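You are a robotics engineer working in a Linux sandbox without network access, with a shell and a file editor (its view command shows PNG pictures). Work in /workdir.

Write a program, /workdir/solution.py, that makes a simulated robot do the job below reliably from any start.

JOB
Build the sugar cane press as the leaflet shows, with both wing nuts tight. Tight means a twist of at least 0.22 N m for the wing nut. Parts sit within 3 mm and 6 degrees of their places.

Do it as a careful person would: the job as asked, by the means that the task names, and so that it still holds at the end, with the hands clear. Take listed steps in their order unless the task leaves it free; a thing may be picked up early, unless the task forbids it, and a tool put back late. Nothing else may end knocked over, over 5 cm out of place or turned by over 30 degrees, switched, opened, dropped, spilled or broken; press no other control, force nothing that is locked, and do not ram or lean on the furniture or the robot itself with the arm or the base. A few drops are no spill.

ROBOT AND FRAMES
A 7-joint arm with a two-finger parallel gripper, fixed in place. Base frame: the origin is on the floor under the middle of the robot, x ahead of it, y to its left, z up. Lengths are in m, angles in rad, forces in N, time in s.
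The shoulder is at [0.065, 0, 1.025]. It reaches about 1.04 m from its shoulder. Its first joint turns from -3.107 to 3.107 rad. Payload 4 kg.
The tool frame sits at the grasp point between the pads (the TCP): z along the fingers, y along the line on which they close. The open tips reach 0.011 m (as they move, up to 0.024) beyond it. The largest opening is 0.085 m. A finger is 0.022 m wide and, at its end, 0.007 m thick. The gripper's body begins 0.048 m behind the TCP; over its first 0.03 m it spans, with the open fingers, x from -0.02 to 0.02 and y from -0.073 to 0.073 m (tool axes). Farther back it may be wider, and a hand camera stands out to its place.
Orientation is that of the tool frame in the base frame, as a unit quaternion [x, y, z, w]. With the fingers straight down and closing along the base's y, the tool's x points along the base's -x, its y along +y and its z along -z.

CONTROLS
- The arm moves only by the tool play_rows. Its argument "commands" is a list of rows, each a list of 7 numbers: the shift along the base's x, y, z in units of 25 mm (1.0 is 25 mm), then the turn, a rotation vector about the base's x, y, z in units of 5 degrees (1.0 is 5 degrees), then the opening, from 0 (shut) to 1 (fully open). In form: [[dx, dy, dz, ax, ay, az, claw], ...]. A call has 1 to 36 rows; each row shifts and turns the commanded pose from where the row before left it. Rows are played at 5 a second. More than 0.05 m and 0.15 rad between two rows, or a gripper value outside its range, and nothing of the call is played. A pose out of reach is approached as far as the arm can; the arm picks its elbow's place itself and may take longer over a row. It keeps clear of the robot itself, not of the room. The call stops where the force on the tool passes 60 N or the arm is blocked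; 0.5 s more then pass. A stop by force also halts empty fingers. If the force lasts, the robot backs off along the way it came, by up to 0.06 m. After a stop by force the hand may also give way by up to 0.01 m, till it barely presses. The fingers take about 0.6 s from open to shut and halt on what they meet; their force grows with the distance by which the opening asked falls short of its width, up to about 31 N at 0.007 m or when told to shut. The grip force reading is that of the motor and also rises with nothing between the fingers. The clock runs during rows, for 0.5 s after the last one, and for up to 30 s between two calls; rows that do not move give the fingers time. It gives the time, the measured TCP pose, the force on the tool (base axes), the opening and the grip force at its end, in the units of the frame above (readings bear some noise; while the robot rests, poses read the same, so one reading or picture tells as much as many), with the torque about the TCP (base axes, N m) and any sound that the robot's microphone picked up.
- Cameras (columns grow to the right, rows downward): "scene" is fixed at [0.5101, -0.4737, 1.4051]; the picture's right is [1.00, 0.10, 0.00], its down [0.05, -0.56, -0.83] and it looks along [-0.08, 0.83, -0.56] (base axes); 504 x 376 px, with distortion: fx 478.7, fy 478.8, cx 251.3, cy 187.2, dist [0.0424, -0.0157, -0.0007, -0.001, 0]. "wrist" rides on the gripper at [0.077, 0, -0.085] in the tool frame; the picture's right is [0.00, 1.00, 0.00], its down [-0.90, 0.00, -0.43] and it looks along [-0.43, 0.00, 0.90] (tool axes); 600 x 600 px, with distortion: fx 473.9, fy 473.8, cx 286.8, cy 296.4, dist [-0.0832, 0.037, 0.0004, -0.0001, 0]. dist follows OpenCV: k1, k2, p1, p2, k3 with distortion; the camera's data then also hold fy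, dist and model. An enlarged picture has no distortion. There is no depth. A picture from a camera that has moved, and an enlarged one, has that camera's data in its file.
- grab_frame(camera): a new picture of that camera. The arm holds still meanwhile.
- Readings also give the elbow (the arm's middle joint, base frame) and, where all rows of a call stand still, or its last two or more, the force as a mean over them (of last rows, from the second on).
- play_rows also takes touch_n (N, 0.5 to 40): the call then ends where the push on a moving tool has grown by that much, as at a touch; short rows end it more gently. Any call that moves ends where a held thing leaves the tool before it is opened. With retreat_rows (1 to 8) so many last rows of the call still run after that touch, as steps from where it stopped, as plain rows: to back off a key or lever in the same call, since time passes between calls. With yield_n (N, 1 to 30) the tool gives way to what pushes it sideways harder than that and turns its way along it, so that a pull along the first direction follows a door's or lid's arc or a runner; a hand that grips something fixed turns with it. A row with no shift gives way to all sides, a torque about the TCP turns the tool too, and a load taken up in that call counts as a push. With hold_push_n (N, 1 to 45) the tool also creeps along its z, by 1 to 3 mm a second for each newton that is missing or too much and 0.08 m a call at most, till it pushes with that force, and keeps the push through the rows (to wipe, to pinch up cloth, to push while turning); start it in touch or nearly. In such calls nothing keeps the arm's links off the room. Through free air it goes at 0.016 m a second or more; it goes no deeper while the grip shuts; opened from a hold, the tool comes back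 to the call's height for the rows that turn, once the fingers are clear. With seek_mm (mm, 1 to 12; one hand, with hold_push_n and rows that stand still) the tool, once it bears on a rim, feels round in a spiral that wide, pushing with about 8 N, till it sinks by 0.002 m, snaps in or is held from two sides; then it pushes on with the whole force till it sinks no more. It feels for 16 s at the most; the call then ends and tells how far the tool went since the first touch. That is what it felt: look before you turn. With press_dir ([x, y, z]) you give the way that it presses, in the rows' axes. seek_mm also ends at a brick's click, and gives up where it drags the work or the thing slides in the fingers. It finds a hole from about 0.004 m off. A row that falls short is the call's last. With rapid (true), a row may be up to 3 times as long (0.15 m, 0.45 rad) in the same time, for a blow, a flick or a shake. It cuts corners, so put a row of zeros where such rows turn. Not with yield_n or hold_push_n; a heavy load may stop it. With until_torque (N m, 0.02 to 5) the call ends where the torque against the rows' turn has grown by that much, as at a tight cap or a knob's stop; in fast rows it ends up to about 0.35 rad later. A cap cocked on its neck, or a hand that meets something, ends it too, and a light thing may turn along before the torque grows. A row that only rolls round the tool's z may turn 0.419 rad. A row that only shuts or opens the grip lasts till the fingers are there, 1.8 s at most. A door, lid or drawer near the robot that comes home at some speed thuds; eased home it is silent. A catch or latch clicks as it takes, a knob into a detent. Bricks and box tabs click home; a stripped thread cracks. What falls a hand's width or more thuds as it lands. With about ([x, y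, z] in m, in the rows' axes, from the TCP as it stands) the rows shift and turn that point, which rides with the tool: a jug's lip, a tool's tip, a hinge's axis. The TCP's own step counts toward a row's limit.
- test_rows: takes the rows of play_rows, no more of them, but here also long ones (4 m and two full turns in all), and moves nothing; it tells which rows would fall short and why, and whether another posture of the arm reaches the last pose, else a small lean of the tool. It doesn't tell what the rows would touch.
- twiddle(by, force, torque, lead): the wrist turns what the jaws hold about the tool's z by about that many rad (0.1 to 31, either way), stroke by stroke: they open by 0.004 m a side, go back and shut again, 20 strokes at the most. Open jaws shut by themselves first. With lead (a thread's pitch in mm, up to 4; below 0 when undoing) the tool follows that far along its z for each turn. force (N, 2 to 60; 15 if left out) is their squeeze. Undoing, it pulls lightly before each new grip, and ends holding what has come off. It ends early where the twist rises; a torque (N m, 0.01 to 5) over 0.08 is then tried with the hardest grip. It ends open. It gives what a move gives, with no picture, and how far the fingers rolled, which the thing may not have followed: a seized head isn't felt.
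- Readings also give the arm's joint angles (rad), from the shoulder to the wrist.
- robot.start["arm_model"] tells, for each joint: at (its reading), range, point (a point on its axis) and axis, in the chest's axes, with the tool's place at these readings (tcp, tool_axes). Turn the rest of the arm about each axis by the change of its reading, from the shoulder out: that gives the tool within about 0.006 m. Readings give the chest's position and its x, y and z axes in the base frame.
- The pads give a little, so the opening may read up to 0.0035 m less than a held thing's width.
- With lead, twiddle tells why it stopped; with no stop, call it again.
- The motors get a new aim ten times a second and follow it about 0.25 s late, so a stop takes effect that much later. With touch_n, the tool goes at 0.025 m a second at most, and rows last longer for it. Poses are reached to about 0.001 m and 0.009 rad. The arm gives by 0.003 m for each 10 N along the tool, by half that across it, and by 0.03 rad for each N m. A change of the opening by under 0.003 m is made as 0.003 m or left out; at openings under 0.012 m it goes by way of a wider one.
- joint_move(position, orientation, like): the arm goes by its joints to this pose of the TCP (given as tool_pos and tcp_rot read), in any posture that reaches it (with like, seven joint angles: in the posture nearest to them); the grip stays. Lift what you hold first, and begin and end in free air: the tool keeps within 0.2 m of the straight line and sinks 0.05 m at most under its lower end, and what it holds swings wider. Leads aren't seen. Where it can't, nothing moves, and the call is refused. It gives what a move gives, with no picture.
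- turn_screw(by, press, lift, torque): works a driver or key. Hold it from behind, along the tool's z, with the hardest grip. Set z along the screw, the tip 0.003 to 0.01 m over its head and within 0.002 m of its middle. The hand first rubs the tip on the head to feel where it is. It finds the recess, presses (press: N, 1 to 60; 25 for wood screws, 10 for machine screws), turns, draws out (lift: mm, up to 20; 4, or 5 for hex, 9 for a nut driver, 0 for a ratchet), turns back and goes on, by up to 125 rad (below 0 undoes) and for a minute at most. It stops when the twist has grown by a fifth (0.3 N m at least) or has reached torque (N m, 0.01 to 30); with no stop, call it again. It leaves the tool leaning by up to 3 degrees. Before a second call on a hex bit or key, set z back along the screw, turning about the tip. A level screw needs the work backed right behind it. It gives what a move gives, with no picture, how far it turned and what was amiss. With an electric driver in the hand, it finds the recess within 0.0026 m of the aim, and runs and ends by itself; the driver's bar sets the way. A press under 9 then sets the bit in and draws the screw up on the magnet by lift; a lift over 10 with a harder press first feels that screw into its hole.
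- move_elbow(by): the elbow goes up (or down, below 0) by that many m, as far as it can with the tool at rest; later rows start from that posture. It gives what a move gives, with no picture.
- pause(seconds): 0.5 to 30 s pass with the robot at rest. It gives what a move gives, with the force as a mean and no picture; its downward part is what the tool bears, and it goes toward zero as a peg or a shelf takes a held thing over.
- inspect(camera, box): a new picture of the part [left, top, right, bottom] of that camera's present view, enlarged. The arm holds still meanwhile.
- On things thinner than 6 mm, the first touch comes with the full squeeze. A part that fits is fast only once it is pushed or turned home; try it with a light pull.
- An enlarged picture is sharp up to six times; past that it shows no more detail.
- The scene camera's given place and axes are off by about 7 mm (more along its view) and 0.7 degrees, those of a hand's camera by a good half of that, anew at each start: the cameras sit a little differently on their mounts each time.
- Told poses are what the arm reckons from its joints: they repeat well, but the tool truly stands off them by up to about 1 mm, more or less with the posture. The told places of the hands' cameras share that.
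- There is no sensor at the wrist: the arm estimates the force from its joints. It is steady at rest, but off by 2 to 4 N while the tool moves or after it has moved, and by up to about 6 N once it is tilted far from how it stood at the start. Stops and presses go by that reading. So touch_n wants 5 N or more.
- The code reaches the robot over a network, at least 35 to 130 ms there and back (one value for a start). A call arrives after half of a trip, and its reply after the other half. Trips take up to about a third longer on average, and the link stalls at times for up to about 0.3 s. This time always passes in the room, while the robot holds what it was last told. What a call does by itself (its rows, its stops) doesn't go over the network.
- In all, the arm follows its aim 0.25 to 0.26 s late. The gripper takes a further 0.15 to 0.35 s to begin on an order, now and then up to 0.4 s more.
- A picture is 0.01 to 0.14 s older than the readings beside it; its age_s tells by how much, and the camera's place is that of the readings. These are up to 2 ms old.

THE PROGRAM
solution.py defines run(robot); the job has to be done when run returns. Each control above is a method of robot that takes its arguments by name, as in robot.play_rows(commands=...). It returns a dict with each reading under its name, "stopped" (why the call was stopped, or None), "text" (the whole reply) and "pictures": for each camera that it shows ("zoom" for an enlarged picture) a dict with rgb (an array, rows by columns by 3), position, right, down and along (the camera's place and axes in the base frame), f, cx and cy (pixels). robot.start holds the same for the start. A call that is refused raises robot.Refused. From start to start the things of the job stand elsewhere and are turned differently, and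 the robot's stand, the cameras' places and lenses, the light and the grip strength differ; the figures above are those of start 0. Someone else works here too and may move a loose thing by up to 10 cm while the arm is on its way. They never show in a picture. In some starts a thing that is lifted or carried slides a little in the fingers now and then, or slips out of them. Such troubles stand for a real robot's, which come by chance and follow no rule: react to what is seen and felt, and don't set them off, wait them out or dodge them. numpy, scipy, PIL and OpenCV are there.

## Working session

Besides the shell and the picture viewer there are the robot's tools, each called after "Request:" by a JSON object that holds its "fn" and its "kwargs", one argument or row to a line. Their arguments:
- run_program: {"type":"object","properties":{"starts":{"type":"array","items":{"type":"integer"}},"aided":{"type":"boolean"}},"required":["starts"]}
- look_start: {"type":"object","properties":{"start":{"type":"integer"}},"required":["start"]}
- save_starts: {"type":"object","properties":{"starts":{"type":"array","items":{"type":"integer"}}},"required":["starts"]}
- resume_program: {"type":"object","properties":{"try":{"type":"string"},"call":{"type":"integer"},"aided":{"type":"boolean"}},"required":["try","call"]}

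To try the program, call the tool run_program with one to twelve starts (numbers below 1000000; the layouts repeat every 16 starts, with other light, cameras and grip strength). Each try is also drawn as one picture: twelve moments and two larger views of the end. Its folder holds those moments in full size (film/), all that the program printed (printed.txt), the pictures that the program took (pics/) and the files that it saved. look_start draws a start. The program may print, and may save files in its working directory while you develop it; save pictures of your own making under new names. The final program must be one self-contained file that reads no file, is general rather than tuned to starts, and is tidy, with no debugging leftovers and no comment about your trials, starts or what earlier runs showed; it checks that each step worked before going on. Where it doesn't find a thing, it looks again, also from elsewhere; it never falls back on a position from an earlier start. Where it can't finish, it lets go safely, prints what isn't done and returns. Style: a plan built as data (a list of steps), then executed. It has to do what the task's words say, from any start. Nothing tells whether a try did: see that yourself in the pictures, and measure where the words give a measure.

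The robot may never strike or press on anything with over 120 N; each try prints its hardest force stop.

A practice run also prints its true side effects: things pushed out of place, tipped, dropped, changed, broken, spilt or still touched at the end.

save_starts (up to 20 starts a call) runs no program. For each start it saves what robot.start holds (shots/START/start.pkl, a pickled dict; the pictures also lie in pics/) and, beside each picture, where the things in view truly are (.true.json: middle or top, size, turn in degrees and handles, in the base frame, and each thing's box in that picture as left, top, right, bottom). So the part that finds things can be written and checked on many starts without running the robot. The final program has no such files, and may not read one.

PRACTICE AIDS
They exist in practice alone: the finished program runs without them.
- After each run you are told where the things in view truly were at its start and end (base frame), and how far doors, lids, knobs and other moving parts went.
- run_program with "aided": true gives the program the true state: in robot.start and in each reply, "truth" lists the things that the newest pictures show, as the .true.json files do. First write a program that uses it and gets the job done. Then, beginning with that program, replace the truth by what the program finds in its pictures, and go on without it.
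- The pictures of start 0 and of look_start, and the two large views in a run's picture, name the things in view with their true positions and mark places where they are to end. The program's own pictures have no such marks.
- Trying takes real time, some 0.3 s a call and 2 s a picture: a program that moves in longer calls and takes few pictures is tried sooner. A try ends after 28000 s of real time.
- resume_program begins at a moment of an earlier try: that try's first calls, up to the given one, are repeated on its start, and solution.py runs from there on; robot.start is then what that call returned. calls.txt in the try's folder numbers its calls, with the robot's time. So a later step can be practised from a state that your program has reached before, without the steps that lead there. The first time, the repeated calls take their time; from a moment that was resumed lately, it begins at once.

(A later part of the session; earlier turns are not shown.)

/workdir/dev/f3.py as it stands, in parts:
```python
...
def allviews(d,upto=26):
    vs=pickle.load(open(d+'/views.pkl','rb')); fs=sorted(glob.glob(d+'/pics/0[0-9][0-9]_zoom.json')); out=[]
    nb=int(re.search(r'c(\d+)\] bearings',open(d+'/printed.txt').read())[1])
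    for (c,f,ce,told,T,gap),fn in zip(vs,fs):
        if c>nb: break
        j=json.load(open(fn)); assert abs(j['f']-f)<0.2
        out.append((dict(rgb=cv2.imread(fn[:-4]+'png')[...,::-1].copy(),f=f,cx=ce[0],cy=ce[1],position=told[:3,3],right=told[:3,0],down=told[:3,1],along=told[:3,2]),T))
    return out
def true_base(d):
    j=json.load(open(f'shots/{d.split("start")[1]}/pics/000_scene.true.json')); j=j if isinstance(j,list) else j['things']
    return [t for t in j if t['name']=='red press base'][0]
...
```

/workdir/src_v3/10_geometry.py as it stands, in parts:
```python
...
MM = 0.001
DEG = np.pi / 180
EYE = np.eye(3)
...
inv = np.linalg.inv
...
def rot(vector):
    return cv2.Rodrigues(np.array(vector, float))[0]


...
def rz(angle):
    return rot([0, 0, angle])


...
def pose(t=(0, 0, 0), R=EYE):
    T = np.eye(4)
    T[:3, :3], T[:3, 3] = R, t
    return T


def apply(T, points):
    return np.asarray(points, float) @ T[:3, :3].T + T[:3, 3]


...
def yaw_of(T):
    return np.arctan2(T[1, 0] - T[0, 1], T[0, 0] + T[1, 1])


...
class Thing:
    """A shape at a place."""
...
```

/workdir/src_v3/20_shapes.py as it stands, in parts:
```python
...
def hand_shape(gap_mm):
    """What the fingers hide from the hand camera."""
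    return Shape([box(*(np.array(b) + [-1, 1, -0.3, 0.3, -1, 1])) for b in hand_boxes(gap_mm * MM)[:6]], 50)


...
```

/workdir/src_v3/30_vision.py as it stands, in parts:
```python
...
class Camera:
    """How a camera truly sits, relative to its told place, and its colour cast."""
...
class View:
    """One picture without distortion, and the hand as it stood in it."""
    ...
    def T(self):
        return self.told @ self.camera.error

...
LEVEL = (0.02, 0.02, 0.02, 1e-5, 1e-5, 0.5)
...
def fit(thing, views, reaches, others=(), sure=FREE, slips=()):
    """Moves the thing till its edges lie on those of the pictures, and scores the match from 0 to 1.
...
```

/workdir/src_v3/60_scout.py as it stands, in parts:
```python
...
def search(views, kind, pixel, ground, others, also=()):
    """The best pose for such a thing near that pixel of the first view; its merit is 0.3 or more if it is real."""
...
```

```bash
cd /workdir && cat src/70_handler.py src/80_builder.py
```

```text
# ---------------------------------------------------------------- taking and putting down
class Handler:
    """Takes loose parts, carries them and puts them down."""

    def __init__(self, arm, scout):
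        self.arm, self.scout = arm, scout
        self.held, self.width, self.doubts = None, 0.0, []

    @property
    def bench(self):
        return self.scout.bench

    @property
    def load(self):
        """The held part where it is now."""
        return Thing(self.held.kind, self.arm.T @ self.held.T)

    @property
    def grip(self):
        return Grip(inv(self.held.T), self.width)

    def check_hold(self):
        if self.held and abs(self.arm.gap - self.width + 1 * MM) > 4 * MM:
            kind, self.held = self.held.kind, None
            raise Trouble(f"the {kind} is not in the fingers")

    def move(self, *poses, **options):
        stopped = self.arm.follow(*poses, **options)
        self.check_hold()
        if stopped and "touch_n" not in options:
            raise Trouble("the hand was stopped on its way")

    def travel(self, T):
        load = self.held.points[::3] if self.held else np.zeros((0, 3))
        self.move(*route(self.arm, self.bench, T, load))

    def tool_at(self, S, rise):
        """The tool's pose that holds the part that far above pose S."""
        S = shifted(S, UP * rise)
        return self.arm.leaning(S @ self.grip.T, S[:3, 3], 0.0)

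    def picture(self, thing):
        return self.arm.look(thing.middle, 1.25 * thing.shape.radius + 0.005)

    def sight_load(self):
        """Sees how the part sits in the fingers: as before, slid down or swung about the pads. Tells whether it has moved."""
        T, load = self.arm.T, self.load
        view, pads = self.picture(load), apply(T, UP * (fingertip(self.width) - 7 * MM))
        options = [fit(self.load, [view], (2, 1.2, 0.8), sure=HELD)]
        for angle in np.arange(-72, 73, 12) * DEG if norm(load.middle - pads) > 0.02 and load.kind == "roller" else (0,):
            swung = Thing(load.kind, turned(load.T, rot(T[:3, 1] * angle), pads))
            slips = [turn * np.r_[np.cross(axis, swung.middle - pads), axis] for turn, axis in zip((0.03, 0.15, 0.03), T[:3, :3].T)]
            slips.append(np.r_[way_out(T), 0, 0, 0] * 3 * MM * (load.kind != "bar"))
            options.append(fit(swung, [view], (6, 3, 1.5, 0.8), sure=HELD, slips=slips))
        seen = max(options, key=lambda thing: likeness(view, thing) * (1.12 if thing is options[0] else 1))
        self.held.T = inv(T) @ seen.T
        return norm(seen.points - load.points, axis=1).max() > 8 * MM

    def lift_clear(self):
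        """Lifts the held part off whatever of the press reaches into it."""
        load, press = self.load, np.concatenate([t.points for t in self.bench.built])
        flat = apply(inv(load.T), press)[:, :2]
        within = ((flat > load.shape.low[:2]) & (flat < load.shape.high[:2])).all(1)
        rise = press[within, 2].max(initial=0) + 0.008 - load.points[:, 2].min()
        if rise > 0 and tilt_of(load.T) < 20 * DEG:
            self.move(self.tool_at(load.T, rise), step=0.006)

    def pick(self, part, grip):
        arm, bench = self.arm, self.bench
        arm.asked_gap = grip.opening
        T = part.T @ grip.T
        out = way_out(T)
        self.travel(arm.within_reach(shifted(T, out * 0.035)))
        seen = fit(Thing(part.kind, part.T), [self.picture(part)], (4, 2, 1.2), bench.around(part), STEADY)
        if seen.score < 0.5 * part.score or norm(seen.middle - part.middle) > 4 * MM:
            raise Trouble(f"the {part.kind} is not where it was seen")
        pads = apply(T, UP * fingertip(grip.width))
        shift = apply(seen.T @ inv(part.T), pads) - pads
        T, part.T = shifted(T, shift), shifted(part.T, shift)
        self.move(arm.within_reach(shifted(T, out * 0.014)), step=0.012)
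        self.move(T, step=0.003, touch_n=8)
        if norm(arm.T[:3, 3] - T[:3, 3]) > 3 * MM:
            raise Trouble(f"the fingers met something beside the {part.kind}")
        bench.loose.remove(part)
        if bench.hand_room(shifted(T, -out * 0.8 * MM), grip.width) < 0:
            growth = (fingertip(grip.width) - fingertip(grip.opening)) * -T[2, 2]
            self.move(shifted(T, -out * (growth + 3 * MM)), step=0.001, touch_n=6)
            self.move(shifted(arm.T, out * (growth + 0.3 * MM)))
        arm.grip(0)
        centred = shifted(part.T, T[:3, 1] * (T[:3, 1] @ (arm.T - T)[:3, 3]))
        self.held, self.width = Thing(part.kind, inv(arm.T) @ centred), grip.width
        self.check_hold()
        self.move(arm.within_reach(shifted(arm.T, out * 0.012)), step=0.006)
        self.move(arm.within_reach(shifted(arm.T, out * 0.024)), step=0.012)
        lever = norm((part.middle - pads)[:2])
        if lever > 0.025:
            self.move(*column(arm, arm.T, arm.T[2, 3] + 1.6 * lever), step=0.01)
        self.sight_load()
        self.lift_clear()

    def draw_off(self):
        arm = self.arm
        self.move(arm.within_reach(shifted(arm.T, way_out(arm.T) * 0.012)), step=0.006)
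        self.move(arm.within_reach(shifted(arm.T, way_out(arm.T) * 0.035)), step=0.018)

    def release(self):
        arm, self.held = self.arm, None
        if way_from_under(arm.T).any():
            arm.grip(self.width + 4 * MM)
            self.move(shifted(arm.T, way_from_under(arm.T) + UP * 1.5 * MM), step=0.002)
        else:
            arm.grip(self.width + 2 * PLAYS[-1])
        self.draw_off()

    def put_down(self, *ups):
        """Puts the held part on a free place of the board, with the first of these sides up for which there is one."""
        arm, bench, kind = self.arm, self.bench, self.held.kind
        for _ in range(3):
            spots = free_spots(arm, bench, self.load.middle)
            P = next((P for up in ups if (P := resting(arm, bench, kind, self.grip, up, spots)) is not None), None)
            if P is None:
                raise Trouble(f"there is no place to put the {kind} down")
            self.travel(arm.within_reach(shifted(P @ self.grip.T, UP * 0.025)))
            if not self.sight_load():
                break
        self.move(self.tool_at(P, 8 * MM), step=0.01)
        self.move(self.tool_at(P, -3 * MM), step=0.0015, touch_n=6)
        self.release()
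        part = Thing(kind, pose([*P[:2, 3], bench.top], rz(yaw_of(P))) if tilt_of(P) < 45 * DEG else P)
        bench.loose.append(part)
        return part

    def set_aside(self):
        """Puts the held part down upright, or else in any way in which it can rest."""
        self.lift_clear()
        self.sight_load()
        self.put_down(*(up for _, up in sorted(rests(self.held.kind, self.grip.T), key=lambda rest: rest[0])),
                      -self.grip.T[:3, 2])

    def choose(self, kind):
        """The loose part of this kind that lies on the press, or else the one that looks the easiest to take."""
        def bother(part):
            doubts = sum(norm(part.middle - place) < 0.02 for place in self.doubts)
            on_press = part.points[:, 2].min() > self.bench.top + 6 * MM and self.scout.base.distance(part.points).min() < 0.1
            return (2 * doubts + tilt_of(part.T) + norm(part.middle - self.scout.base.middle)
                    + 2 * (part.merit < CERTAIN) - 4 * on_press)
        return min((t for t in self.bench.loose if t.kind == kind), key=bother, default=None)

    def fetch(self, kind, seat):
        """Ends holding a part of this kind in a grip that suits the seat, having regripped it as often as need be."""
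        part = self.choose(kind)
        if part is None:
            raise Trouble(f"no {kind} is in sight")
        for _ in range(6):
            self.arm.asked_gap = OPEN
            self.doubts.append(part.middle)
            part = self.scout.study(part)
            plan = plan_taking(self.arm, self.bench, part, seat)
            if plan is None:
                raise Trouble(f"there is no way to take the {kind}")
            grip, up = plan
            self.pick(part, grip)
            self.doubts.pop()
            if up is None:
                return
            part = self.put_down(up)
        raise Trouble(f"the {kind} won't stand upright")


# ---------------------------------------------------------------- building
class Step(NamedTuple):
    """One thing to do; lengths in mm and turns in degrees, in the base's frame."""
    name: str
    action: str
    kind: str
    at: tuple
    height: float
    entry: float = 0.0  # how far above its seat the part first meets the press
    turn: float = 0.0
    guide: str = ""     # the kind of the part that it goes onto, if it is aimed at that


SPINDLES = (("back", KING, 0), ("left", LEFT, 11.25), ("right", RIGHT, 11.25))
POSTS = tuple(zip(("left", "right"), STUDS))
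PLAN = [
    *(Step(f"fit the lower {side} bush", "slide", "bush", at, 17, 11.6) for side, at, _ in SPINDLES),
    *(Step(f"fit the {side} roller", "slide", "roller", at, 18.6, 18, turn) for side, at, turn in SPINDLES),
    Step("fit the top plate", "slide", "plate", (0, 0), 99.5, 47.6),
    *(Step(f"fit the upper {side} bush", "slide", "bush", at, 99.9, 46.7, guide="roller") for side, at, _ in SPINDLES),
    *(Step(f"put on the {side} wing nut", "slide", "nut", at, 118.2, 7.5) for side, at in POSTS),
    *(Step(f"tighten the {side} wing nut", "tighten", "nut", at, 111.5) for side, at in POSTS),
    *(Step(f"fit the {side} gear", "key", "gear", at, 119.5, 27.1, turn, "roller") for side, at, turn in SPINDLES),
    Step("fit the turning bar", "key", "bar", KING, 131.5, 15, guide="gear"),
]
ATTEMPTS = 8
HOME = 4.5 * MM
PITCH = 1.25 * MM
WINGS = SITES["nut"][0]
ANY_TURN = {"nut": range(0, 180, 15), "roller": (0, 30, 60)}


def alike(seat, T, folds):
    """Of the seat's alike turns, the one nearest to pose T."""
    turn = yaw_of(inv(seat) @ T)
    return seat @ pose(R=rz(turn - wrap(turn, 2 * np.pi / folds) if folds else turn))


class Builder(Handler):
    """Fits parts to the press."""

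    def seat(self, step):
        return self.scout.base.T @ pose(np.array([*step.at, step.height]) * MM, rz(step.turn * DEG))

    def built(self, kind, at):
        place = apply(self.scout.base.T, np.array([*at, 0]) * MM)
        return min((t for t in self.bench.built if t.kind == kind), key=lambda t: norm((t.middle - place)[:2]))

    def sight_base(self):
        """Sees where the press stands, past the held part; looks again from higher up if it has been moved."""
        arm, scout = self.arm, self.scout
        if not scout.track_base(arm.look(scout.base.middle, 0.1), [self.load]):
            self.move(*column(arm, arm.T, arm.T[2, 3] + 0.15))
            scout.refind_base(arm.look(), [self.load])
            raise Trouble("the press is not where it was seen")

    def sight_built(self, thing, height, radius):
        view = self.arm.look(apply(thing.T, UP * height), radius)
        return fit(thing, [view], (2, 1, 0.5), [self.load] + self.bench.around(thing), RESTING)

    def hover(self, step, rise):
        """Holds the part that far over its seat and looks at both; returns the seat."""
        S = seating(self.arm, self.bench, step.kind, shifted(self.seat(step), UP * 1.5 * MM), self.grip)
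        if S is None:
            raise Trouble(f"the {step.kind} sits badly in the fingers")
        T = shifted(S @ self.grip.T, UP * rise)
        self.travel(self.arm.within_reach(shifted(T, T[:3, 1] * 0.025 * (step.kind == "bar"))))
        self.sight_load()
        self.sight_base()
        return alike(self.seat(step), S, self.held.shape.folds)

    def aim(self, step):
        """Brings the part over its seat; returns the pose to lower it to."""
        low = step.entry * MM + 0.055
        high = max(t.points[:, 2].max() for t in self.bench.built) + 0.03 - self.seat(step)[2, 3]
        if high > low + 0.02:
            self.hover(step, high)
        S = self.hover(step, low)
        if step.guide:
            guide = self.built(step.guide, step.at)
            self.sight_built(guide, guide.shape.high[2] - 0.012, 0.03)
            S[:2, 3] = guide.T[:2, 3]
            if step.action == "key":
                S = turned(S, rz(wrap(yaw_of(guide.T) - yaw_of(S), np.pi / 2)), S[:3, 3])
        return S

    def height_over(self, S):
        return self.load.T[2, 3] - S[2, 3]

    def lower(self, S, rise):
        """Lowers the part gently to that far above pose S, or till it bears on something."""
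        self.move(self.tool_at(S, rise), step=0.002, touch_n=9)

    def feel_in(self, S, depth):
        """Lowers the part to that far above pose S, feeling round wherever it bears on a rim; tells whether it got there."""
        for _ in range(4):
            self.lower(S, depth or -3 * MM)
            height = self.height_over(S)
            if height < depth + HOME:
                return True
            self.arm.seek()
            self.check_hold()
            if self.height_over(S) > height - 1.5 * MM:
                return False
            S[:2, 3] = self.load.T[:2, 3]
            if self.height_over(S) < depth + HOME:
                return True
        return False

    def enter(self, step, depth):
        """Gets the part in, to that far above its seat, aiming anew if need be; returns the seat as felt."""
        for twist in (0, 4, -4) if step.action == "key" else (0, 0):
            S = self.aim(step) @ pose(R=rz(twist * DEG))
            self.move(self.tool_at(S, step.entry * MM + 0.010), step=0.025)
            if self.feel_in(S, depth):
                return S
            self.lift_clear()
        raise Trouble(f"the {step.kind} does not go in")

    def mesh(self, step, S, engaged):
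        """Turns a gear or the bar on its square to where it belongs, and lowers it."""
        self.move(self.tool_at(S, engaged), step=0.004)
        S = turned(S, rz(wrap(yaw_of(self.seat(step)) - yaw_of(S), np.pi / 2)), S[:3, 3])
        for twist in np.array([0, 2, -2, 4, -4, 7, -7, 10, -10]) * DEG if step.kind == "gear" else (0, 0):
            tried = turned(S, rz(twist), S[:3, 3])
            self.move(self.tool_at(tried, engaged), step=0.004, turn=0.05)
            self.lower(tried, -3 * MM)
            if self.height_over(S) < HOME:
                return
        raise Trouble(f"the {step.kind} does not go down")

    def seen_in_place(self, step, turn):
        """The step's part, turned by about that much, if a look shows it in its place; else None."""
        seat = self.seat(step)
        parts = [Thing(step.kind, pose(seat[:3, 3], rz(turn + more * DEG))) for more in ANY_TURN.get(step.kind, (0,))]
        view, others = self.picture(parts[0]), [t for t in self.bench.around(parts[0]) if t in self.bench.built]
        part = max((fit(t, [view], (3, 1.5, 0.8), others, SEATED) for t in parts), key=lambda t: t.score)
        askew = abs(yaw_of(inv(alike(seat, part.T, 2)) @ part.T)) * (step.kind == "bar")
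        in_place = norm((part.T - seat)[:3, 3]) < 3 * MM and askew < 4.5 * DEG
        return part if in_place and part.score * filling(view, part, others)[0] > 1.3 * REAL else None

    def let_go(self, step):
        """Lets go of the part and counts it as built if it is seen in its place."""
        turn = yaw_of(self.load.T)
        self.release()
        part = self.seen_in_place(step, turn)
        if part is None:
            raise Trouble(f"the {step.kind} is not seen in its place")
        self.bench.built.append(part)

    def slide(self, step):
        self.fetch(step.kind, self.seat(step))
        self.enter(step, 0)
        self.let_go(step)

    def key(self, step):
        self.fetch(step.kind, self.seat(step))
        engaged = (step.entry - 11) * MM
        self.mesh(step, self.enter(step, engaged), engaged)
        self.let_go(step)

    def sight_nut(self, nut):
        """Sees how high a nut stands on its stud, and which way its wings point."""
        view, others = self.picture(nut), self.bench.around(nut)
        options = [Thing("nut", nut.T @ pose(UP * rise * MM, rz(turn * DEG))) for rise in (0, 3) for turn in ANY_TURN["nut"]]
        seen = max((fit(t, [view], (2, 1), others, ON_STUD) for t in options), key=lambda t: t.score)
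        if seen.score < 1.5 * REAL:
            raise Trouble("the nut is not seen on its stud")
        nut.T = pose(seen.T[:3, 3], rz(yaw_of(seen.T)))

    def astride(self, nut):
        """The tool's pose at a nut's wings that leaves the last joint the most room for turning it."""
        middle = apply(nut.T, np.array(WINGS.middle) * MM)
        at = middle + UP * (fingertip(WINGS.span[0] * MM) - WINGS.depth * MM)
        poses = [self.arm.leaning(tool_pose(at, yaw_of(nut.T) + side * np.pi / 2), middle, 0.0) for side in (1, -1)]
        return min(poses, key=lambda T: abs(self.arm.joints(T)[6] - 0.8))

    def stroke(self, nut, most, step):
        """Pinches a nut's wings and turns it on; tells whether it bound. Ends open."""
        arm, width, T = self.arm, WINGS.span[0] * MM, self.astride(nut)
        turn = wrap(yaw_of(inv(arm.T) @ T) - arm.joints(arm.T)[6] + arm.joints(T)[6]) + arm.joints(arm.T)[6] - arm.joints(T)[6]
        arm.roll(turn, 0.4)
        self.move(T, step=0.005)
        arm.grip(width - 8 * MM)
        before, gap = arm.T, arm.gap
        if abs(gap - width) > 3 * MM:
            raise Trouble("the nut's wings are not between the fingers")
        turn = min(most, max(arm.q[6] + 2.0, 1.0))
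        bound = arm.roll(turn, step, **({"until_torque": 0.4} if step > 0.1 else {})) or arm.gap < gap - 0.8 * MM
        turn = wrap(yaw_of(inv(before) @ arm.T) - turn / 2) + turn / 2
        arm.grip(width + 9 * MM)
        nut.T = nut.T @ pose(-UP * PITCH * turn / (2 * np.pi), rz(-turn))
        return bool(bound)

    def tighten(self, step):
        """Turns a nut down till it binds, and on slowly till the pads slip on its wings, which takes about 0.4 N m."""
        arm, nut, seat = self.arm, self.built("nut", step.at), self.seat(step)
        arm.asked_gap = WINGS.span[0] * MM + 9 * MM
        self.travel(arm.within_reach(shifted(self.astride(nut), UP * 0.035)))
        self.scout.track_base(arm.look(self.scout.base.middle, 0.1))
        self.sight_nut(nut)
        self.move(self.astride(nut), step=0.003, touch_n=8)
        bound = False
        for _ in range(30):
            firming, bound = bound, self.stroke(nut, *((0.5, 0.025) if bound else (np.pi, 0.3)))
            nut.T[2, 3] = max(nut.T[2, 3], seat[2, 3])
            if bound:
                self.sight_nut(nut)
                if firming and nut.T[2, 3] < seat[2, 3] + 1.5 * MM:
                    return self.draw_off()
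        raise Trouble("the nut does not come tight")

    def free_hand(self):
        """Puts down what the hand holds, opens it and draws it off."""
        if self.held:
            self.set_aside()
        else:
            self.arm.grip(max(self.arm.gap + 8 * MM, self.width + 2 * PLAYS[-1]))
            self.draw_off()

    def recover(self, step, wanted):
        """Frees the hand and looks at everything anew; tells whether the step's part has come to its place after all."""
        arm, scout, place = self.arm, self.scout, self.arm.T[:3, 3] * [1, 1, 0] + UP * self.bench.top
        self.free_hand()
        arm.asked_gap = OPEN
        if step.action == "tighten":
            return False
        part = Thing(step.kind, self.seat(step))
        scout.close_in(part)
        scout.watch_base(arm.look())
        part = self.seen_in_place(step, yaw_of((self.built(step.guide, step.at) if step.guide else part).T))
        if part is not None:
            self.bench.built.append(part)
            self.bench.loose = [t for t in self.bench.loose if t.kind != part.kind or norm(t.middle - part.middle) > 0.015]
            return True
        scout.look_down_at(place)
        scout.survey(wanted)
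        return False

    def carry_out(self, step, wanted):
        """Does one step, trying again after each mishap; tells whether it is done."""
        for attempt in range(ATTEMPTS):
            try:
                if not (attempt and self.recover(step, wanted)):
                    getattr(self, step.action)(step)
                return True
            except Trouble as trouble:
                print(f"To {step.name}: {trouble}.")
        return False

    def stand_back(self):
        arm = self.arm
        if self.held or arm.asked_gap == 0:
            self.free_hand()
        arm.follow(*column(arm, arm.T, max(arm.T[2, 3] + 0.01, self.bench.top + 0.32)))


def kinds_needed(steps):
    return [step.kind for step in steps if step.action != "tighten"]


def run(robot):
    arm, todo = Arm(robot), list(PLAN)
    scout = Scout(arm)
    builder = Builder(arm, scout)
    try:
        scout.get_bearings()
        scout.survey(kinds_needed(todo))
        while todo and builder.carry_out(todo[0], kinds_needed(todo)):
            todo.pop(0)
        builder.stand_back()
    except Trouble as trouble:
        print(f"Stopping: {trouble}.")
    print("Not done: " + "; ".join(step.name for step in todo) + "." if todo else "The press is built.")
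```

```bash
cd /workdir && cat dev/log.py dev/f3.py dev/f1.py dev/env.py dev/build.py dev/ed.py dev/p1.py
```

```text
import pickle as _pk, time as _tm, traceback as _tb
np.set_printoptions(precision=1,suppress=True,linewidth=200)
_S=dict(n=0,calls=0,pics=0,arm=None,t0=_tm.time(),views=[])
def show(T): return f"{T[:3,3]*1000} yaw {yaw_of(T)/DEG:.1f} lean {rotvec(swing(UP,T[:3,2]))[:2]/DEG}"
def _say(*a):
    print(f"[{_S['arm'].state['time_s']:.0f}s c{_S['calls']}]",*a)
def _draw(view,things,others=()):
    im=view.rgb.copy()
    for th in things:
        p,t=view.edges_of(th,[o for o in list(things)+list(others) if o is not th])
        for u in view.project(apply(th.T,p)): cv2.circle(im,tuple(np.round(u*16).astype(int)),14,(0,255,255) if th.kind in('base','plate','bar') else (255,0,255),-1,cv2.LINE_AA,4)
    return im
def _snap(view,things,tag,others=()):
    cv2.imwrite(f"v{_S['calls']:04d}_{tag}.jpg",_draw(view,things,others)[...,::-1],[cv2.IMWRITE_JPEG_QUALITY,80])
def _wrap(owner,name):
    def deco(f):
        old=owner[name] if isinstance(owner,dict) else getattr(owner,name)
        new=lambda *a,**k:f(old,*a,**k)
        if isinstance(owner,dict): owner[name]=new
        else: setattr(owner,name,new)
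    return deco
@_wrap(Arm,'__init__')
def _(old,s,robot): old(s,robot); _S['arm']=s
@_wrap(Arm,'call')
def _(old,s,control,**k):
    _S['calls']+=1; r=old(s,control,**k); st=s.state
    snd=[l[:160] for l in st['text'].splitlines() if any(w in l.lower() for w in('sound','heard','leant','out of reach','thud'))]
    if (r and not 'touch_n' in k) or snd or control not in('play_rows','joint_move'): _say('   call',control,'stop:',(r or '')[:90],'F',np.array(st['ft_force']),'gap',round(st['finger_gap']*1000,1),f'q3 {s.q[2]:.2f}',snd or '')
    return r
@_wrap(Arm,'look')
def _(old,s,*a):
    _S['calls']+=1; _S['pics']+=1; v=_S['view']=old(s,*a); _S['prev']=_S.get('last'); _S['last']=v
    _S['views'].append((_S['calls'],v.f,v.centre,v.told,s.T,s.gap)); return v
def _rel(s,T): return show(inv(s.bench.board.T)@T)
@_wrap(Scout,'get_bearings')
def _(old,s):
    old(s); c=s.arm.camera; _say('bearings base',show(s.base.T),'cam',c.error[:3,3]*1000,rotvec(c.error)/DEG*10,'front',round(s.bench.front,3),'leaflet',[_rel(s,t.T) for t in s.bench.fixed[2:]])
@_wrap(Scout,'scan')
def _(old,s,*a):
    before=list(s.bench.loose); v=old(s,*a); f=lambda t:f"{t.kind}{np.round(apply(inv(s.bench.board.T),t.middle)*1000).astype(int).tolist()}t{tilt_of(t.T)/DEG:.0f}m{t.merit:.2f}"
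    ch=['-'+f(t) for t in before if t not in s.bench.loose]+['+'+f(t) for t in s.bench.loose if t not in before]
    if ch: _say('  scan',' '.join(ch)); _snap(v,s.bench.loose,'scan',s.bench.built)
    return v
@_wrap(Scout,'survey')
def _(old,s,*a): old(s,*a); _say('survey',dict(Counter(t.kind for t in s.bench.loose)))
@_wrap(Scout,'study')
def _(old,s,part):
    m=part.middle; p=old(s,part); _say(f'  study {p.kind} score {p.score:.2f} moved {norm(p.middle-m)*1000:.1f} tilt {tilt_of(p.T)/DEG:.0f}',_rel(s,p.T)); _snap(_S['last'],[p],'study',s.bench.around(p)); return p
@_wrap(globals(),'plan_taking')
def _(old,arm,bench,part,seat):
    t=_tm.time(); r=old(arm,bench,part,seat)
    if r: g,up=r; _say(f"  plan w{g.width*1000:.1f} play {g.play*1000:.1f} lean {180-tilt_of(part.T@g.T)/DEG:.0f} up {up if up is None else round(between(up,UP)/DEG)} {_tm.time()-t:.1f}s")
    else: _pk.dump(([(t.kind,t.T) for t in bench.fixed],[(t.kind,t.T) for t in bench.built],[(t.kind,t.T) for t in bench.loose if t is not part],(part.kind,part.T),seat,arm.q),open(f"stuck{_S['calls']}.pkl",'wb'))
    return r
@_wrap(globals(),'fit')
def _(old,thing,views,reaches,others=(),sure=FREE,slips=()):
    T0,m=thing.T,thing.middle; r=old(thing,views,reaches,others,sure,slips); who=sys._getframe(2).f_code.co_name
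    if who=='sight_load': _S['opts'].append(thing)
    if who in('pick','track_base','sight_built') or who=='watch_base' and thing.score<0.42:
        _say(f"   {who} {thing.kind} {thing.score:.2f} shift {(thing.middle-m)*1000} turn {rotvec(thing.T@inv(T0))/DEG}"); _snap(views[-1],[thing],who,others)
    return r
import sys
@_wrap(Handler,'sight_load')
def _(old,s):
    T0,m=s.held.T,s.held.middle; _S['opts']=[]
    try: return old(s)
    finally:
        if s.held: lk=[likeness(_S['last'],t) for t in _S['opts']]; _say(f"   load {lk[0]:.2f}/{max(lk[1:]):.2f} gap {s.arm.gap*1000:.1f} shift {(s.held.middle-m)*1000} turn {rotvec(s.held.T@inv(T0))/DEG}"); _snap(_S['last'],[s.load],'load')
@_wrap(Handler,'move')
def _(old,s,*poses,**k):
    r=old(s,*poses,**k)
    if 'touch_n' in k: _say(f"   guarded{k['touch_n']} {'TOUCH' if r else 'free'} left {(s.arm.T[:3,3]-poses[-1][:3,3])*1000} F {np.array(s.arm.state['ft_force'])}")
    elif norm(s.arm.T[:3,3]-poses[-1][:3,3])>0.002 and not r: _say('   SHORT',(s.arm.T[:3,3]-poses[-1][:3,3])*1000,s.arm.q)
    return r
@_wrap(Handler,'put_down')
def _(old,s,*up):
    p=old(s,*up); _say('  put',_rel(s,p.T)); return p
def _save(s,name):
    pack=lambda ts:[(t.kind,t.T,getattr(t,'merit',1),t.score) for t in ts]; a=s.arm; b=s.bench
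    _pk.dump(dict(arm={k:v for k,v in a.__dict__.items() if k not in('robot','state','camera')},err=a.camera.error,cast=a.camera.cast,fixed=pack(b.fixed),built=pack(b.built),loose=pack(b.loose),front=b.front,held=s.held and pack([s.held]),width=s.width,calls=_S['calls'],step=_S.get('step')),open(name+'.pkl','wb'))
def _load(robot,f):
    st=_pk.load(open(f,'rb')); a=Arm.__new__(Arm); a.__dict__.update(st['arm']); a.robot=robot; a.state=robot.start; a.camera=Camera(); a.camera.error=st['err']; a.camera.cast=st['cast']; _S['arm']=a; _S['calls']=st['calls']; _S['step']=st.get('step') or 10
    def un(ps):
        out=[]
        for k,T,m,sc in ps: t=Thing(k,T); t.merit,t.score=m,sc; out.append(t)
        return out
    sc=Scout(a); fx=un(st['fixed']); b=sc.bench=Bench(fx[0]); b.fixed,b.built,b.loose,b.front=fx,un(st['built']),un(st['loose']),st['front']
    s=Builder(a,sc); s.held=st['held'] and un(st['held'])[0]; s.width=st['width']; return s
@_wrap(Builder,'carry_out')
def _(old,s,step,wanted):
    _say('==',step.name); _S['step']=PLAN.index(step); _save(s,f"ck{_S['calls']}"); return old(s,step,wanted)
@_wrap(Builder,'recover')
def _(old,s,*a):
    _say('!! recover'); _save(s,f"rc{_S['calls']}"); return old(s,*a)
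@_wrap(globals(),'filling')
def _(old,view,thing,others):
    r=old(view,thing,others)
    if sys._getframe(2).f_code.co_name=='seen_in_place': _say(f"   placed {thing.kind} {thing.score:.2f} fill {r[0]:.2f} shown {r[1]:.2f}"); _snap(view,[thing],'placed',others)
    return r
@_wrap(Builder,'seen_in_place')
def _(old,s,step,turn):
    r=old(s,step,turn); _say('   in place:',r and show(inv(s.seat(step))@r.T)); r or _snap(_S['last'],[],'notplaced'); return r
@_wrap(Builder,'sight_nut')
def _(old,s,nut):
    T=nut.T
    try: old(s,nut)
    finally: _say('   nut',show(inv(T)@nut.T),f"height {(nut.T[2,3]-s.scout.base.T[2,3])*1000-111.5:.1f}"); _snap(_S['last'],[nut],'nut')
@_wrap(Arm,'roll')
def _(old,s,angle,step,**k):
    g=s.gap; r=old(s,angle,step,**k); st=s.state
    if step<0.39: _say(f"   roll {angle:.2f} gap {g*1000:.1f}>{s.gap*1000:.1f} F {np.array(st['ft_force'])} M {np.round(st['ft_torque'],2).tolist()} q7 {s.q[6]:.2f} q3 {s.q[2]:.2f} gf {st['grip_force']}")
    return r
@_wrap(Arm,'seek')
def _(old,s):
    p=s.T[:3,3]; old(s); _say('   SEEK',(s.T[:3,3]-p)*1000)
def _resume(path,recover=False):
    def run(robot):
        try:
            b=_load(robot,path); todo=PLAN[_S['step']:]
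            if recover and b.recover(todo[0],kinds_needed(todo)): todo.pop(0)
            while todo and b.carry_out(todo[0],kinds_needed(todo)): todo.pop(0)
            b.stand_back(); print('LEFT',[s.name for s in todo])
        except Exception: print(_tb.format_exc()[-1500:])
    return run
@_wrap(globals(),'run')
def _(old,robot):
    try: old(robot)
    except Exception: print(_tb.format_exc()[-1500:])
    finally:
        _pk.dump(_S['views'],open('views.pkl','wb')); _say('END pics',_S['pics'],f"real {_tm.time()-_S['t0']:.0f}s")
exec(open('dev/f1.py').read().split("if __name__")[0])
PF=[11,-26.4,11,4.6,42.7,1.5,6.6]; FS=fingers(PF)
def allviews(d,upto=26):
    vs=pickle.load(open(d+'/views.pkl','rb')); fs=sorted(glob.glob(d+'/pics/0[0-9][0-9]_zoom.json')); out=[]
    nb=int(re.search(r'c(\d+)\] bearings',open(d+'/printed.txt').read())[1])
    for (c,f,ce,told,T,gap),fn in zip(vs,fs):
        if c>nb: break
        j=json.load(open(fn)); assert abs(j['f']-f)<0.2
        out.append((dict(rgb=cv2.imread(fn[:-4]+'png')[...,::-1].copy(),f=f,cx=ce[0],cy=ce[1],position=told[:3,3],right=told[:3,0],down=told[:3,1],along=told[:3,2]),T))
    return out
def true_base(d):
    j=json.load(open(f'shots/{d.split("start")[1]}/pics/000_scene.true.json')); j=j if isinstance(j,list) else j['things']
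    return [t for t in j if t['name']=='red press base'][0]
for d in dirs:
    ps=allviews(d); cam=Camera(); txt=open(d+'/printed.txt').read()
    m=re.search(r'bearings base \[(.*?)\] yaw (\S+)',txt); B=pose(np.array(m[1].split(),float)*MM,rz(float(m[2])*DEG))
    far=[View(p,cam,Thing('hand',T,hand_shape(85))) for p,T in ps[-5:] if p['f']>p['cx']*0+480 or True]
    mount=np.mean([inv(T)@View(p,cam).told for p,T in ps],0)
    near=[View(p,cam) for p,T in ps[:-5]]
    for v in near: v.told=mount
    F=fit(Thing('f',pose(),FS),near,(8,4,2,1,0.6),sure=(.02,.02,.02,.01,.01,.01))
    th=Thing('base',B); marks=apply(pose(th.shape.middle),th.shape.radius/2*np.r_[EYE[:2],-EYE[:2]]); tm=0.06*np.r_[EYE[:2],-EYE[:2]]
    seen=[(v.told,inv(v.T)@fit(Thing('base',B),[v],(14,7,3,1.5)).T) for v in far]
    out=f'{d[-2:]} {F.score:.2f}'
    for wf,ws in ((0,1e6),(1/0.3e-3,1e6),(1/0.3e-3,1/0.01)):
        def mis(x):
            e=pose(x[:3],rot(x[3:6])); T=B@pose(x[6:9],rz(x[9]))
            g=[(apply(told@e,(1+x[10])*apply(own,marks))-apply(T,marks)).ravel()/MM for told,own in seen]
            return np.concatenate(g+[x[:3]/5e-3,x[3:6]/(0.3*DEG),wf*(apply(mount@e@inv(mount)@F.T,tm)-tm).ravel(),[ws*x[10]]])
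        r=least_squares(mis,np.zeros(11),loss='soft_l1',x_scale=0.01); x=r.x; T=B@pose(x[6:9],rz(x[9]))
        tb=true_base(d); c=np.array(tb.get('centre') or tb.get('middle'))
        cm=apply(T,th.shape.middle)
        out+=f' | c{r.cost:.1f} s{x[10]*100:.2f} {np.round((cm-c)*1000,1)} r{np.round(x[3:6]/DEG,2)}'
    print(out,flush=True)
exec(open('dev/env.py').read())
import re
def runviews(d,n=(4,6,8)):
    vs=pickle.load(open(d+'/views.pkl','rb')); c,f,ce,told,T,gap=vs[0]; mount=inv(T)@told
    m=re.search(r'cam \[(.*?)\] \[(.*?)\]',open(d+'/printed.txt').read()); err=pose(np.array(m[1].split(),float)*MM,rot(np.array(m[2].split(),float)/10*DEG))
    out=[]
    for f in sorted(glob.glob(d+'/pics/0[0-4]?_zoom.json')):
        j=json.load(open(f))
        if j['f']<520 and len(out)<6:
            out.append(dict(rgb=cv2.imread(f[:-4]+'png')[...,::-1].copy(),f=j['f'],cx=j['cx'],cy=j['cy'],position=mount[:3,3],right=mount[:3,0],down=mount[:3,1],along=mount[:3,2]))
    return out,err,gap,mount
def tips(p):
    w,z0,z1,r,g,t1,t2=p
    a=np.arange(0,91,30)*DEG
    half=np.r_[[[w,z0]],np.c_[w-r+r*np.cos(a),z1-r+r*np.sin(a)]]
    o=np.r_[half,half[::-1]*[-1,1]]
    return o
def fingers(p):
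    w,z0,z1,r,g,t1,t2=p; o=tips(p)
    return Shape([Slab(o,*sorted((s*a,s*b)),frame=pose(R=rx(np.pi/2))) for s in(1,-1) for a,b in((g,g+t1),(g+t1,g+t2))],1.0)
P0=[11,-26.5,11,4,42.6,1.3,7.3]
dirs=[d for d in sorted(glob.glob('runs/037*')+glob.glob('runs/041*')) if glob.glob(d+'/views.pkl')]
if __name__=='__main__':
    sh=fingers(P0); ims=[]
    for d in dirs:
        ps,err,gap,mount=runviews(d); cam=Camera(); V=[View(p,cam) for p in ps]
        th=fit(Thing('f',pose(),sh),V,(8,4,2,1,0.6),sure=(.02,.02,.02,.01,.01,.01))
        # the same seen with the calibrated camera
        T2=mount@err@inv(mount)@th.T
        print(d[-2:],len(V),f'{gap*1000:.1f} {th.score:.2f}',np.round(th.T[:3,3]*1000,1),np.round(rotvec(th.T)/DEG,2),'|',np.round(T2[:3,3]*1000,1),np.round(rotvec(T2)/DEG,2),np.round(mount[:3,3]*1000,1))
        ims.append(draw(V[0],[th],2)[660:])
    sheet([ims[i] for i in(0,5,11)],cols=1)
import glob as _g
for _f in sorted(_g.glob('/workdir/src/*.py'))+['/workdir/dev/tools.py']: exec(compile(open(_f).read(),_f,'exec'))
import sys,glob
# usage: build.py [extra files...]  -> solution.py ; 'upto=NN' limits the sources
args=sys.argv[1:]; upto=99
if args and args[0].startswith('upto='): upto=int(args.pop(0)[5:])
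src=[f for f in sorted(glob.glob('/workdir/src/*.py')) if int(f.split('/')[-1][:2])<=upto]
txt=''.join(open(f).read() for f in src).rstrip()+'\n'
for f in args: txt+='\n\n'+open(f).read()
open('/workdir/solution.py','w').write(txt); compile(txt,'solution.py','exec'); print(len(txt.splitlines()),'lines')
def sub(f,a,b,n=1):
    f='/workdir/'+f; s=open(f).read(); assert s.count(a)>=1,(f,a); open(f,'w').write(s.replace(a,b) if n==0 else s.replace(a,b,n))
exec(open('dev/recl.py').read())
from multiprocessing import Pool
cv2.setNumThreads(1)
class R: Refused=Exception
SE=[('bush',a,17) for a in AXLES]+[('roller',a,18.6) for a in AXLES]+[('plate',(0,0),99.5)]+[('bush',a,99.9) for a in AXLES]+[('nut',a,111.5) for a in STUDS]+[('gear',a,119.5) for a in AXLES]+[('bar',KING,131.5)]
def test(i):
    r=pickle.load(open(recs()[i],'rb')); rb=R(); rb.start=r['start']; a=Arm(rb); tr=truth(r)
    err,cast,B,L,T=pickle.load(open(f'dev/prep{i}.pkl','rb'))
    b=Bench(Thing('board',B)); b.fixed.append(Thing('leaflet',L)); b.built=[Thing('base',T)]
    for k,P in pickle.load(open(f'dev/found{i}.pkl','rb')):
        th=Thing(k,P); c=[t for t in tr if t['kind']==k and norm(t['c']-th.middle)<0.02]
        if k=='nut':
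            if abs(apply(inv(B),th.middle)[0])>0.5 or abs(P[2,0])>0.7: continue
            cam=Camera(); cam.error,cam.cast=err,cast; r2=load(i); W=views(r2,cam); c_=th.middle
            V=[crop(r2,n,cam,c_,0.04,400) for n in range(6) if W[n].shows(W[n].project(c_),20) and not W[n].hand.hides(c_[None],W[n].eye)[0]][:3]
            th=search(V,'nut',V[0].project(c_),th.points[:,2].min(),[],[P]); sc=Scout(a); sc.bench=b; sc.settle(th,th.middle+UP,0.004)
        elif not c: continue
        elif c[0]['tilt']<3 or (k=='gear' and c[0]['tilt']>177): 
            R_=rz(yaw_of(P)); th.T=pose(c[0]['c']-R_@th.shape.middle,R_)
        b.loose.append(th)
    out=f'{i-16}:'
    for k,at,z in SE:
        seat=T@pose([at[0]*MM,at[1]*MM,z*MM]); done=False
        for p in sorted([t for t in b.loose if t.kind==k],key=lambda t:tilt_of(t.T)):
            s=''
            for n in range(4):
                t0=time.time(); pl=plan_taking(a,b,p,seat); dt=time.time()-t0
                if pl is None: s+=f' [{k} t{tilt_of(p.T)/DEG:.0f} STUCK {dt:.0f}s]'; break
                g,up=pl; W=p.T@g.T
                if up is None:
                    s+=f' {k[:2]}'+(f'({dt:.0f}s)' if dt>3 else '')+(f'p{g.play/MM:.0f}' if g.play<0.005 else ''); done=True; break
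                with b.without(p): P=resting(a,b,k,g,up,free_spots(a,b,p.middle))
                tilt=tilt_of(P)
                s+=f' <{k[:2]} t{tilt_of(p.T)/DEG:.0f} r{np.arcsin(p.T[2,0])/DEG*(k=="nut"):.0f} w{g.width/MM:.0f} l{180-tilt_of(W)/DEG:.0f}>{180-tilt_of(P@g.T)/DEG:.0f} t{abs(tilt)/DEG:.0f} {dt:.0f}s>'
                if abs(tilt)<0.6: P=pose(np.r_[P[:2,3],b.top],rz(yaw_of(P)))
                elif k=='bush': P=pose(np.r_[P[:2,3],b.top],rz(np.arctan2(P[1,2],P[0,2])))@pose([0,0,0.0085],ry(68*DEG))
                p.T=P
            out+=s
            if done: b.loose.remove(p); break
        if not done: out+=f' NO-{k}'
        b.built.append(Thing(k,seat))
    return out
if __name__=='__main__':
    with Pool(2) as p: print('\n'.join(p.map(test,[int(x) for x in sys.argv[1:]] or list(recs()),1)))
```

```bash
cd /workdir && cat dev/f4.py | head -40; ls runs/041_start45 | grep -v "^v0\|^v1\|^ck" | head -30; grep -h -A2 "== tighten" runs/041_start*/printed.txt | grep track_base | cut -c1-140; grep -h "watch_base" runs/041_start*/printed.txt | cut -c1-140 | head -20
```

```text
exec(open('dev/f3.py').read().split("for d in dirs:")[0])
ims=[]
for d in [d for d in dirs if d[-2:] in('35','43','33')]:
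    ps=allviews(d); cam=Camera(); txt=open(d+'/printed.txt').read()
    m=re.search(r'bearings base \[(.*?)\] yaw (\S+)',txt); B=pose(np.array(m[1].split(),float)*MM,rz(float(m[2])*DEG))
    far=[View(p,cam,Thing('hand',T,hand_shape(85))) for p,T in ps[-5:]]
    for v in far:
        t=fit(Thing('base',B),[v],(14,7,3,1.5)); print(d[-2:],round(v.f),f'{t.score:.2f}',np.round((t.middle-Thing('base',B).middle)*1000,1),np.round(rotvec(t.T@inv(B))/DEG,2)); ims.append(cv2.resize(draw(v,[t]),(400,400)))
sheet(ims,cols=5)
calls.txt
film
film.png
pics
printed.txt
rc544.pkl
solution.py
views.pkl
[650s c572]    track_base base 0.64 shift [-0.2  0.   0. ] turn [-0.  -0.   0.2]
[800s c650]    track_base base 0.66 shift [ 0.2  0.  -0. ] turn [ 0.   0.  -0.3]
[830s c684]    track_base base 0.68 shift [-0.1 -0.   0. ] turn [-0.  -0.   0.1]
[984s c763]    track_base base 0.63 shift [-0.4 -0.1  0. ] turn [ 0.  -0.  -0.1]
[858s c703]    track_base base 0.65 shift [-0.1  0.1 -0. ] turn [-0.  0.  0.]
[1004s c781]    track_base base 0.67 shift [ 0.1 -0.  -0. ] turn [ 0.  0. -0.]
[1274s c1222]    track_base base 0.68 shift [0.3 0.  0. ] turn [-0.  -0.   0.1]
[1445s c1311]    track_base base 0.63 shift [-0.5 -0.3  0. ] turn [ 0.  -0.  -0.1]
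[899s c730]    track_base base 0.63 shift [ 0.1  0.1 -0. ] turn [-0.  0. -0.]
[1050s c808]    track_base base 0.65 shift [-0.   0.3 -0. ] turn [0. 0. 0.]
[792s c685]    track_base base 0.67 shift [ 0.4 -0.1  0. ] turn [-0. -0.  0.]
[946s c763]    track_base base 0.68 shift [-0.4 -0.  -0. ] turn [ 0. -0. -0.]
[729s c627]    track_base base 0.71 shift [-0.1 -0.1  0. ] turn [ 0.  -0.   0.2]
[874s c705]    track_base base 0.70 shift [ 0.2 -0.1 -0. ] turn [-0.   0.  -0.2]
[714s c592]    track_base base 0.68 shift [ 0.  -0.2  0. ] turn [-0.   0.   0.1]
[861s c670]    track_base base 0.64 shift [ 0.2 -0.1 -0. ] turn [ 0.   0.  -0.1]
[724s c674]    track_base base 0.62 shift [-0.7 -1.2  0. ] turn [-0.  -0.   0.2]
[864s c753]    track_base base 0.66 shift [ 0.6  1.2 -0. ] turn [ 0.  -0.  -0.2]
```

```bash
cd /workdir && cat dev/tools.py; grep -h "^To \|^Stopping" runs/041_start*/printed.txt runs/037_start*/printed.txt | sort | uniq -c | sort -rn
```

```text
import pickle, json, sys, time, glob
def draw(view,things,scale=1,others=()):
    im=cv2.resize(view.rgb,None,fx=scale,fy=scale,interpolation=cv2.INTER_CUBIC).copy()
    for th in things:
        p,t=view.edges_of(th,[o for o in list(things)+list(others) if o is not th])
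        for u in view.project(apply(th.T,p)): cv2.circle(im,tuple(np.round(((u+0.5)*scale-0.5)*16).astype(int)),14,(0,255,255) if th.kind in('base','plate','bar') else (255,0,255),-1,cv2.LINE_AA,4)
    return im
def sheet(ims,name='pics/m.png',cols=3):
    ims=list(ims); h=max(i.shape[0] for i in ims); w=max(i.shape[1] for i in ims)
    ims=[np.pad(i,((0,h-i.shape[0]),(0,w-i.shape[1]),(0,0))) for i in ims]
    while len(ims)%cols: ims.append(ims[0]*0)
    cv2.imwrite(name,np.vstack([np.hstack(ims[i:i+cols]) for i in range(0,len(ims),cols)])[...,::-1])
np.set_printoptions(precision=4,suppress=True,linewidth=160)
def load_views(f):
    out=[]
    for tag,kind,T,rgb,fl,c,told,tool,gap,err in pickle.load(open(f,'rb')):
        cam=Camera(); cam.error=err
        v=View(dict(rgb=rgb,f=fl,cx=c[0],cy=c[1],position=told[:3,3],right=told[:3,0],down=told[:3,1],along=told[:3,2]),cam,Thing('hand',tool,hand_shape(round(gap/MM))))
        v.tag,v.kind,v.guess,v.tool=tag,kind,T,tool; out.append(v)
    return out
def show(T): return f"{np.round(T[:3,3]*1000,2)} yaw {yaw_of(T)/DEG:.1f} lean {np.round(rotvec(swing(UP,T[:3,2]))[:2]/DEG,2)}"
def edge_report(thing,views,reach=0.8):
    # mean outward offset (mm) for each circle of a lathe
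    out={}
    for v in views:
        T=v.fitted; th=Thing(thing.kind,T,thing.shape); tr=Trace(v,th,reach*MM,())
        if not len(tr.points): continue
        gap,w,push=tr.match(2.5); p=tr.points; rad=unit(p*[1,1,0])@T[:3,:3].T
        for i in range(len(p)):
            key=(round(np.hypot(*p[i,:2])*1000,1),round(p[i,2]*1000,1))
            out.setdefault(key,[]).append((push[i]@rad[i]*MM,push[i]@T[:3,2]*MM,gap[i],w[i]))
    for k,a in sorted(out.items()):
        a=np.array(a)
        if len(a)<15*len(views)/3: continue
        J=a[:,:2]; w=a[:,3]; H=(J.T*w)@J; x=np.linalg.solve(H+1e-3*np.trace(H)*np.eye(2),J.T@(w*a[:,2]))
        print(k,len(a),f'w {w.mean():.2f} dr {x[0]:+.2f} dz {x[1]:+.2f}')
     12 To fit the back roller: the roller won't stand upright.
      9 To fit the right roller: the roller is not where it was seen.
      6 To put on the right wing nut: there is no way to take the nut.
      3 To put on the left wing nut: the nut is not in the fingers.
      2 To put on the right wing nut: what looked like a nut is none.
      2 To put on the right wing nut: the nut is not where it was seen.
      2 To put on the right wing nut: the nut is not in the fingers.
      2 To put on the left wing nut: what looked like a nut is none.
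      2 To put on the left wing nut: there is no way to take the nut.
      2 To fit the upper right bush: the bush is not in the fingers.
      2 To fit the upper left bush: the bush is not in the fingers.
      2 To fit the turning bar: the bar is not in the fingers.
      2 To fit the right roller: the hand was stopped on its way.
      2 To fit the right roller: no roller is in sight.
      2 To fit the left roller: the roller is not where it was seen.
      2 To fit the back roller: the roller does not go in.
      1 To fit the upper right bush: what looked like a bush is none.
      1 To fit the upper left bush: the bush is not where it was seen.
      1 To fit the upper back bush: the bush is not where it was seen.
      1 To fit the turning bar: the fingers met something beside the bar.
      1 To fit the turning bar: no bar is in sight.
      1 To fit the top plate: the fingers met something beside the plate.
      1 To fit the right roller: the roller does not go in.
      1 To fit the lower right bush: the bush sits badly in the fingers.
      1 To fit the lower left bush: the bush sits badly in the fingers.
      1 To fit the left roller: the roller is not in the fingers.
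      1 To fit the back gear: the gear is not in the fingers.
```

```bash
cd /workdir && export OMP_NUM_THREADS=1 OPENBLAS_NUM_THREADS=1 && cat > dev/f5.py <<'EOF'
exec(open('dev/f3.py').read().split("for d in dirs:")[0])
import copy
from multiprocessing import Pool
cv2.setNumThreads(1)
def calib(camera, mount, base, views, plain):
    fixed=[copy.copy(v) for v in plain]
    for v in fixed: v.told, v.hand = mount, None
    F=fit(Thing('f',pose(),FS),fixed,(8,4,2,1,0.6),sure=(.02,.02,.02,.01,.01,.01))
    camera.error=inv(mount)@inv(F.T)@mount
    fit(base,views,(14,7,3),sure=LEVEL)
    marks=apply(pose(base.shape.middle),base.shape.radius/2*np.r_[EYE[:2],-EYE[:2]]); tm=0.06*np.r_[EYE[:2],-EYE[:2]]
    fs=[fit(Thing('base',base.T),[v],(6,3,1.5)) for v in views]
    seen=[(v.told,inv(v.T)@f.T) for v,f in zip(views,fs)]
    B=pose(base.T[:3,3],rz(yaw_of(base.T)))
    def mis(x):
        e=pose(x[:3],rot(x[3:6])); T=B@pose(x[6:9],rz(x[9]))
        g=[(apply(told@e@own,marks)-apply(T,marks)).ravel()/MM for told,own in seen]
        return np.concatenate(g+[x[:3]/5e-3,x[3:6]/(0.3*DEG),(apply(mount@e@inv(mount)@F.T,tm)-tm).ravel()/0.3e-3])
    r=least_squares(mis,np.zeros(10),loss='soft_l1',x_scale=0.01); x=r.x
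    base.T=B@pose(x[6:9],rz(x[9])); camera.error=pose(x[:3],rot(x[3:6]))
    return r.cost,F.score,[round(f.score,2) for f in fs]
def one(d):
    ps=allviews(d); txt=open(d+'/printed.txt').read(); out=d[-2:]
    m=re.search(r'bearings base \[(.*?)\] yaw (\S+)',txt); B=pose(np.array(m[1].split(),float)*MM+[0.004,-0.005,0.002],rz(float(m[2])*DEG+0.01))
    res=[]
    for mode in (0,1):
        cam=Camera(); V=[View(p,cam,Thing('hand',T,hand_shape(85))) for p,T in ps]
        mount=np.mean([inv(v.hand.T)@v.told for v in V],0); mount=pose(mount[:3,3],Rotation.from_matrix(mount[:3,:3]).as_matrix())
        if mode:
            for v in V: v.told=v.hand.T@mount
        base=Thing('base',B); c,fs,sc=calib(cam,mount,base,V[-5:],V[:-5])
        tb=true_base(d); e=(base.middle-np.array(tb.get('centre') or tb.get('middle')))*1000
        out+=f' | c{c:.1f} f{fs:.2f} {np.round(e,1)} {min(sc)}'; res.append(np.r_[c,e])
    return out,res
with Pool(2) as p: R=p.map(one,dirs,1)
for o,_ in R: print(o)
a=np.array([r for _,r in R]); print(a.mean(0),a.std(0))
EOF
python3 dev/f5.py
```

```text
32 | c2.1 f0.74 [-0.2  0.6  3.1] 0.59 | c2.8 f0.74 [ 0.1 -0.1  3. ] 0.59
33 | c7.6 f0.76 [-0.1  0.1  2.2] 0.62 | c7.6 f0.76 [-0.7  1.1  2.2] 0.62
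34 | c4.5 f0.77 [-0.8 -0.8  3. ] 0.64 | c6.7 f0.77 [-0.1 -0.5  3.1] 0.64
36 | c5.3 f0.72 [0.  0.7 2.8] 0.58 | c2.9 f0.72 [-0.1 -0.1  2.6] 0.58
35 | c5.3 f0.75 [0.9 0.5 2.6] 0.63 | c3.5 f0.75 [-0.  -0.4  2.3] 0.63
37 | c2.9 f0.77 [ 0.7 -0.3  2.6] 0.6 | c7.3 f0.77 [ 0.6 -0.   2.6] 0.6
38 | c3.5 f0.76 [-0.1  1.2  2.4] 0.61 | c3.9 f0.76 [-0.7  0.9  2.1] 0.61
39 | c4.9 f0.77 [-0.   0.7  2.7] 0.58 | c4.9 f0.77 [0.2 0.1 2.6] 0.58
40 | c7.8 f0.76 [-0.1 -0.   2.3] 0.64 | c5.0 f0.76 [-0.1  0.3  2.4] 0.64
41 | c4.4 f0.75 [-1.1  0.3  2.8] 0.61 | c3.0 f0.75 [-0.7  0.3  2.7] 0.61
42 | c5.4 f0.71 [-0.6 -0.6  2.8] 0.61 | c4.6 f0.71 [-0.5  0.2  2.8] 0.61
43 | c5.9 f0.75 [0.2 1.  2.8] 0.58 | c3.6 f0.75 [-0.2  0.5  2.7] 0.58
44 | c6.5 f0.71 [ 0.2 -0.4  2.3] 0.59 | c3.6 f0.71 [-0.2 -0.2  2.1] 0.59
45 | c6.5 f0.76 [-0.4 -1.1  2.7] 0.63 | c6.5 f0.76 [-0.6 -0.4  2.7] 0.63
46 | c3.9 f0.76 [ 0.2 -0.4  2.9] 0.63 | c3.3 f0.76 [-0.  -0.2  2.9] 0.63
47 | c6.1 f0.73 [-0.2  0.2  3.2] 0.6 | c5.5 f0.73 [-1.  -0.2  3.1] 0.6
[[ 5.1714 -0.0895  0.0949  2.7044]
 [ 4.6711 -0.2517  0.0808  2.6135]] [[1.5379 0.4934 0.6484 0.2738]
 [1.574  0.4065 0.4396 0.3148]]
```

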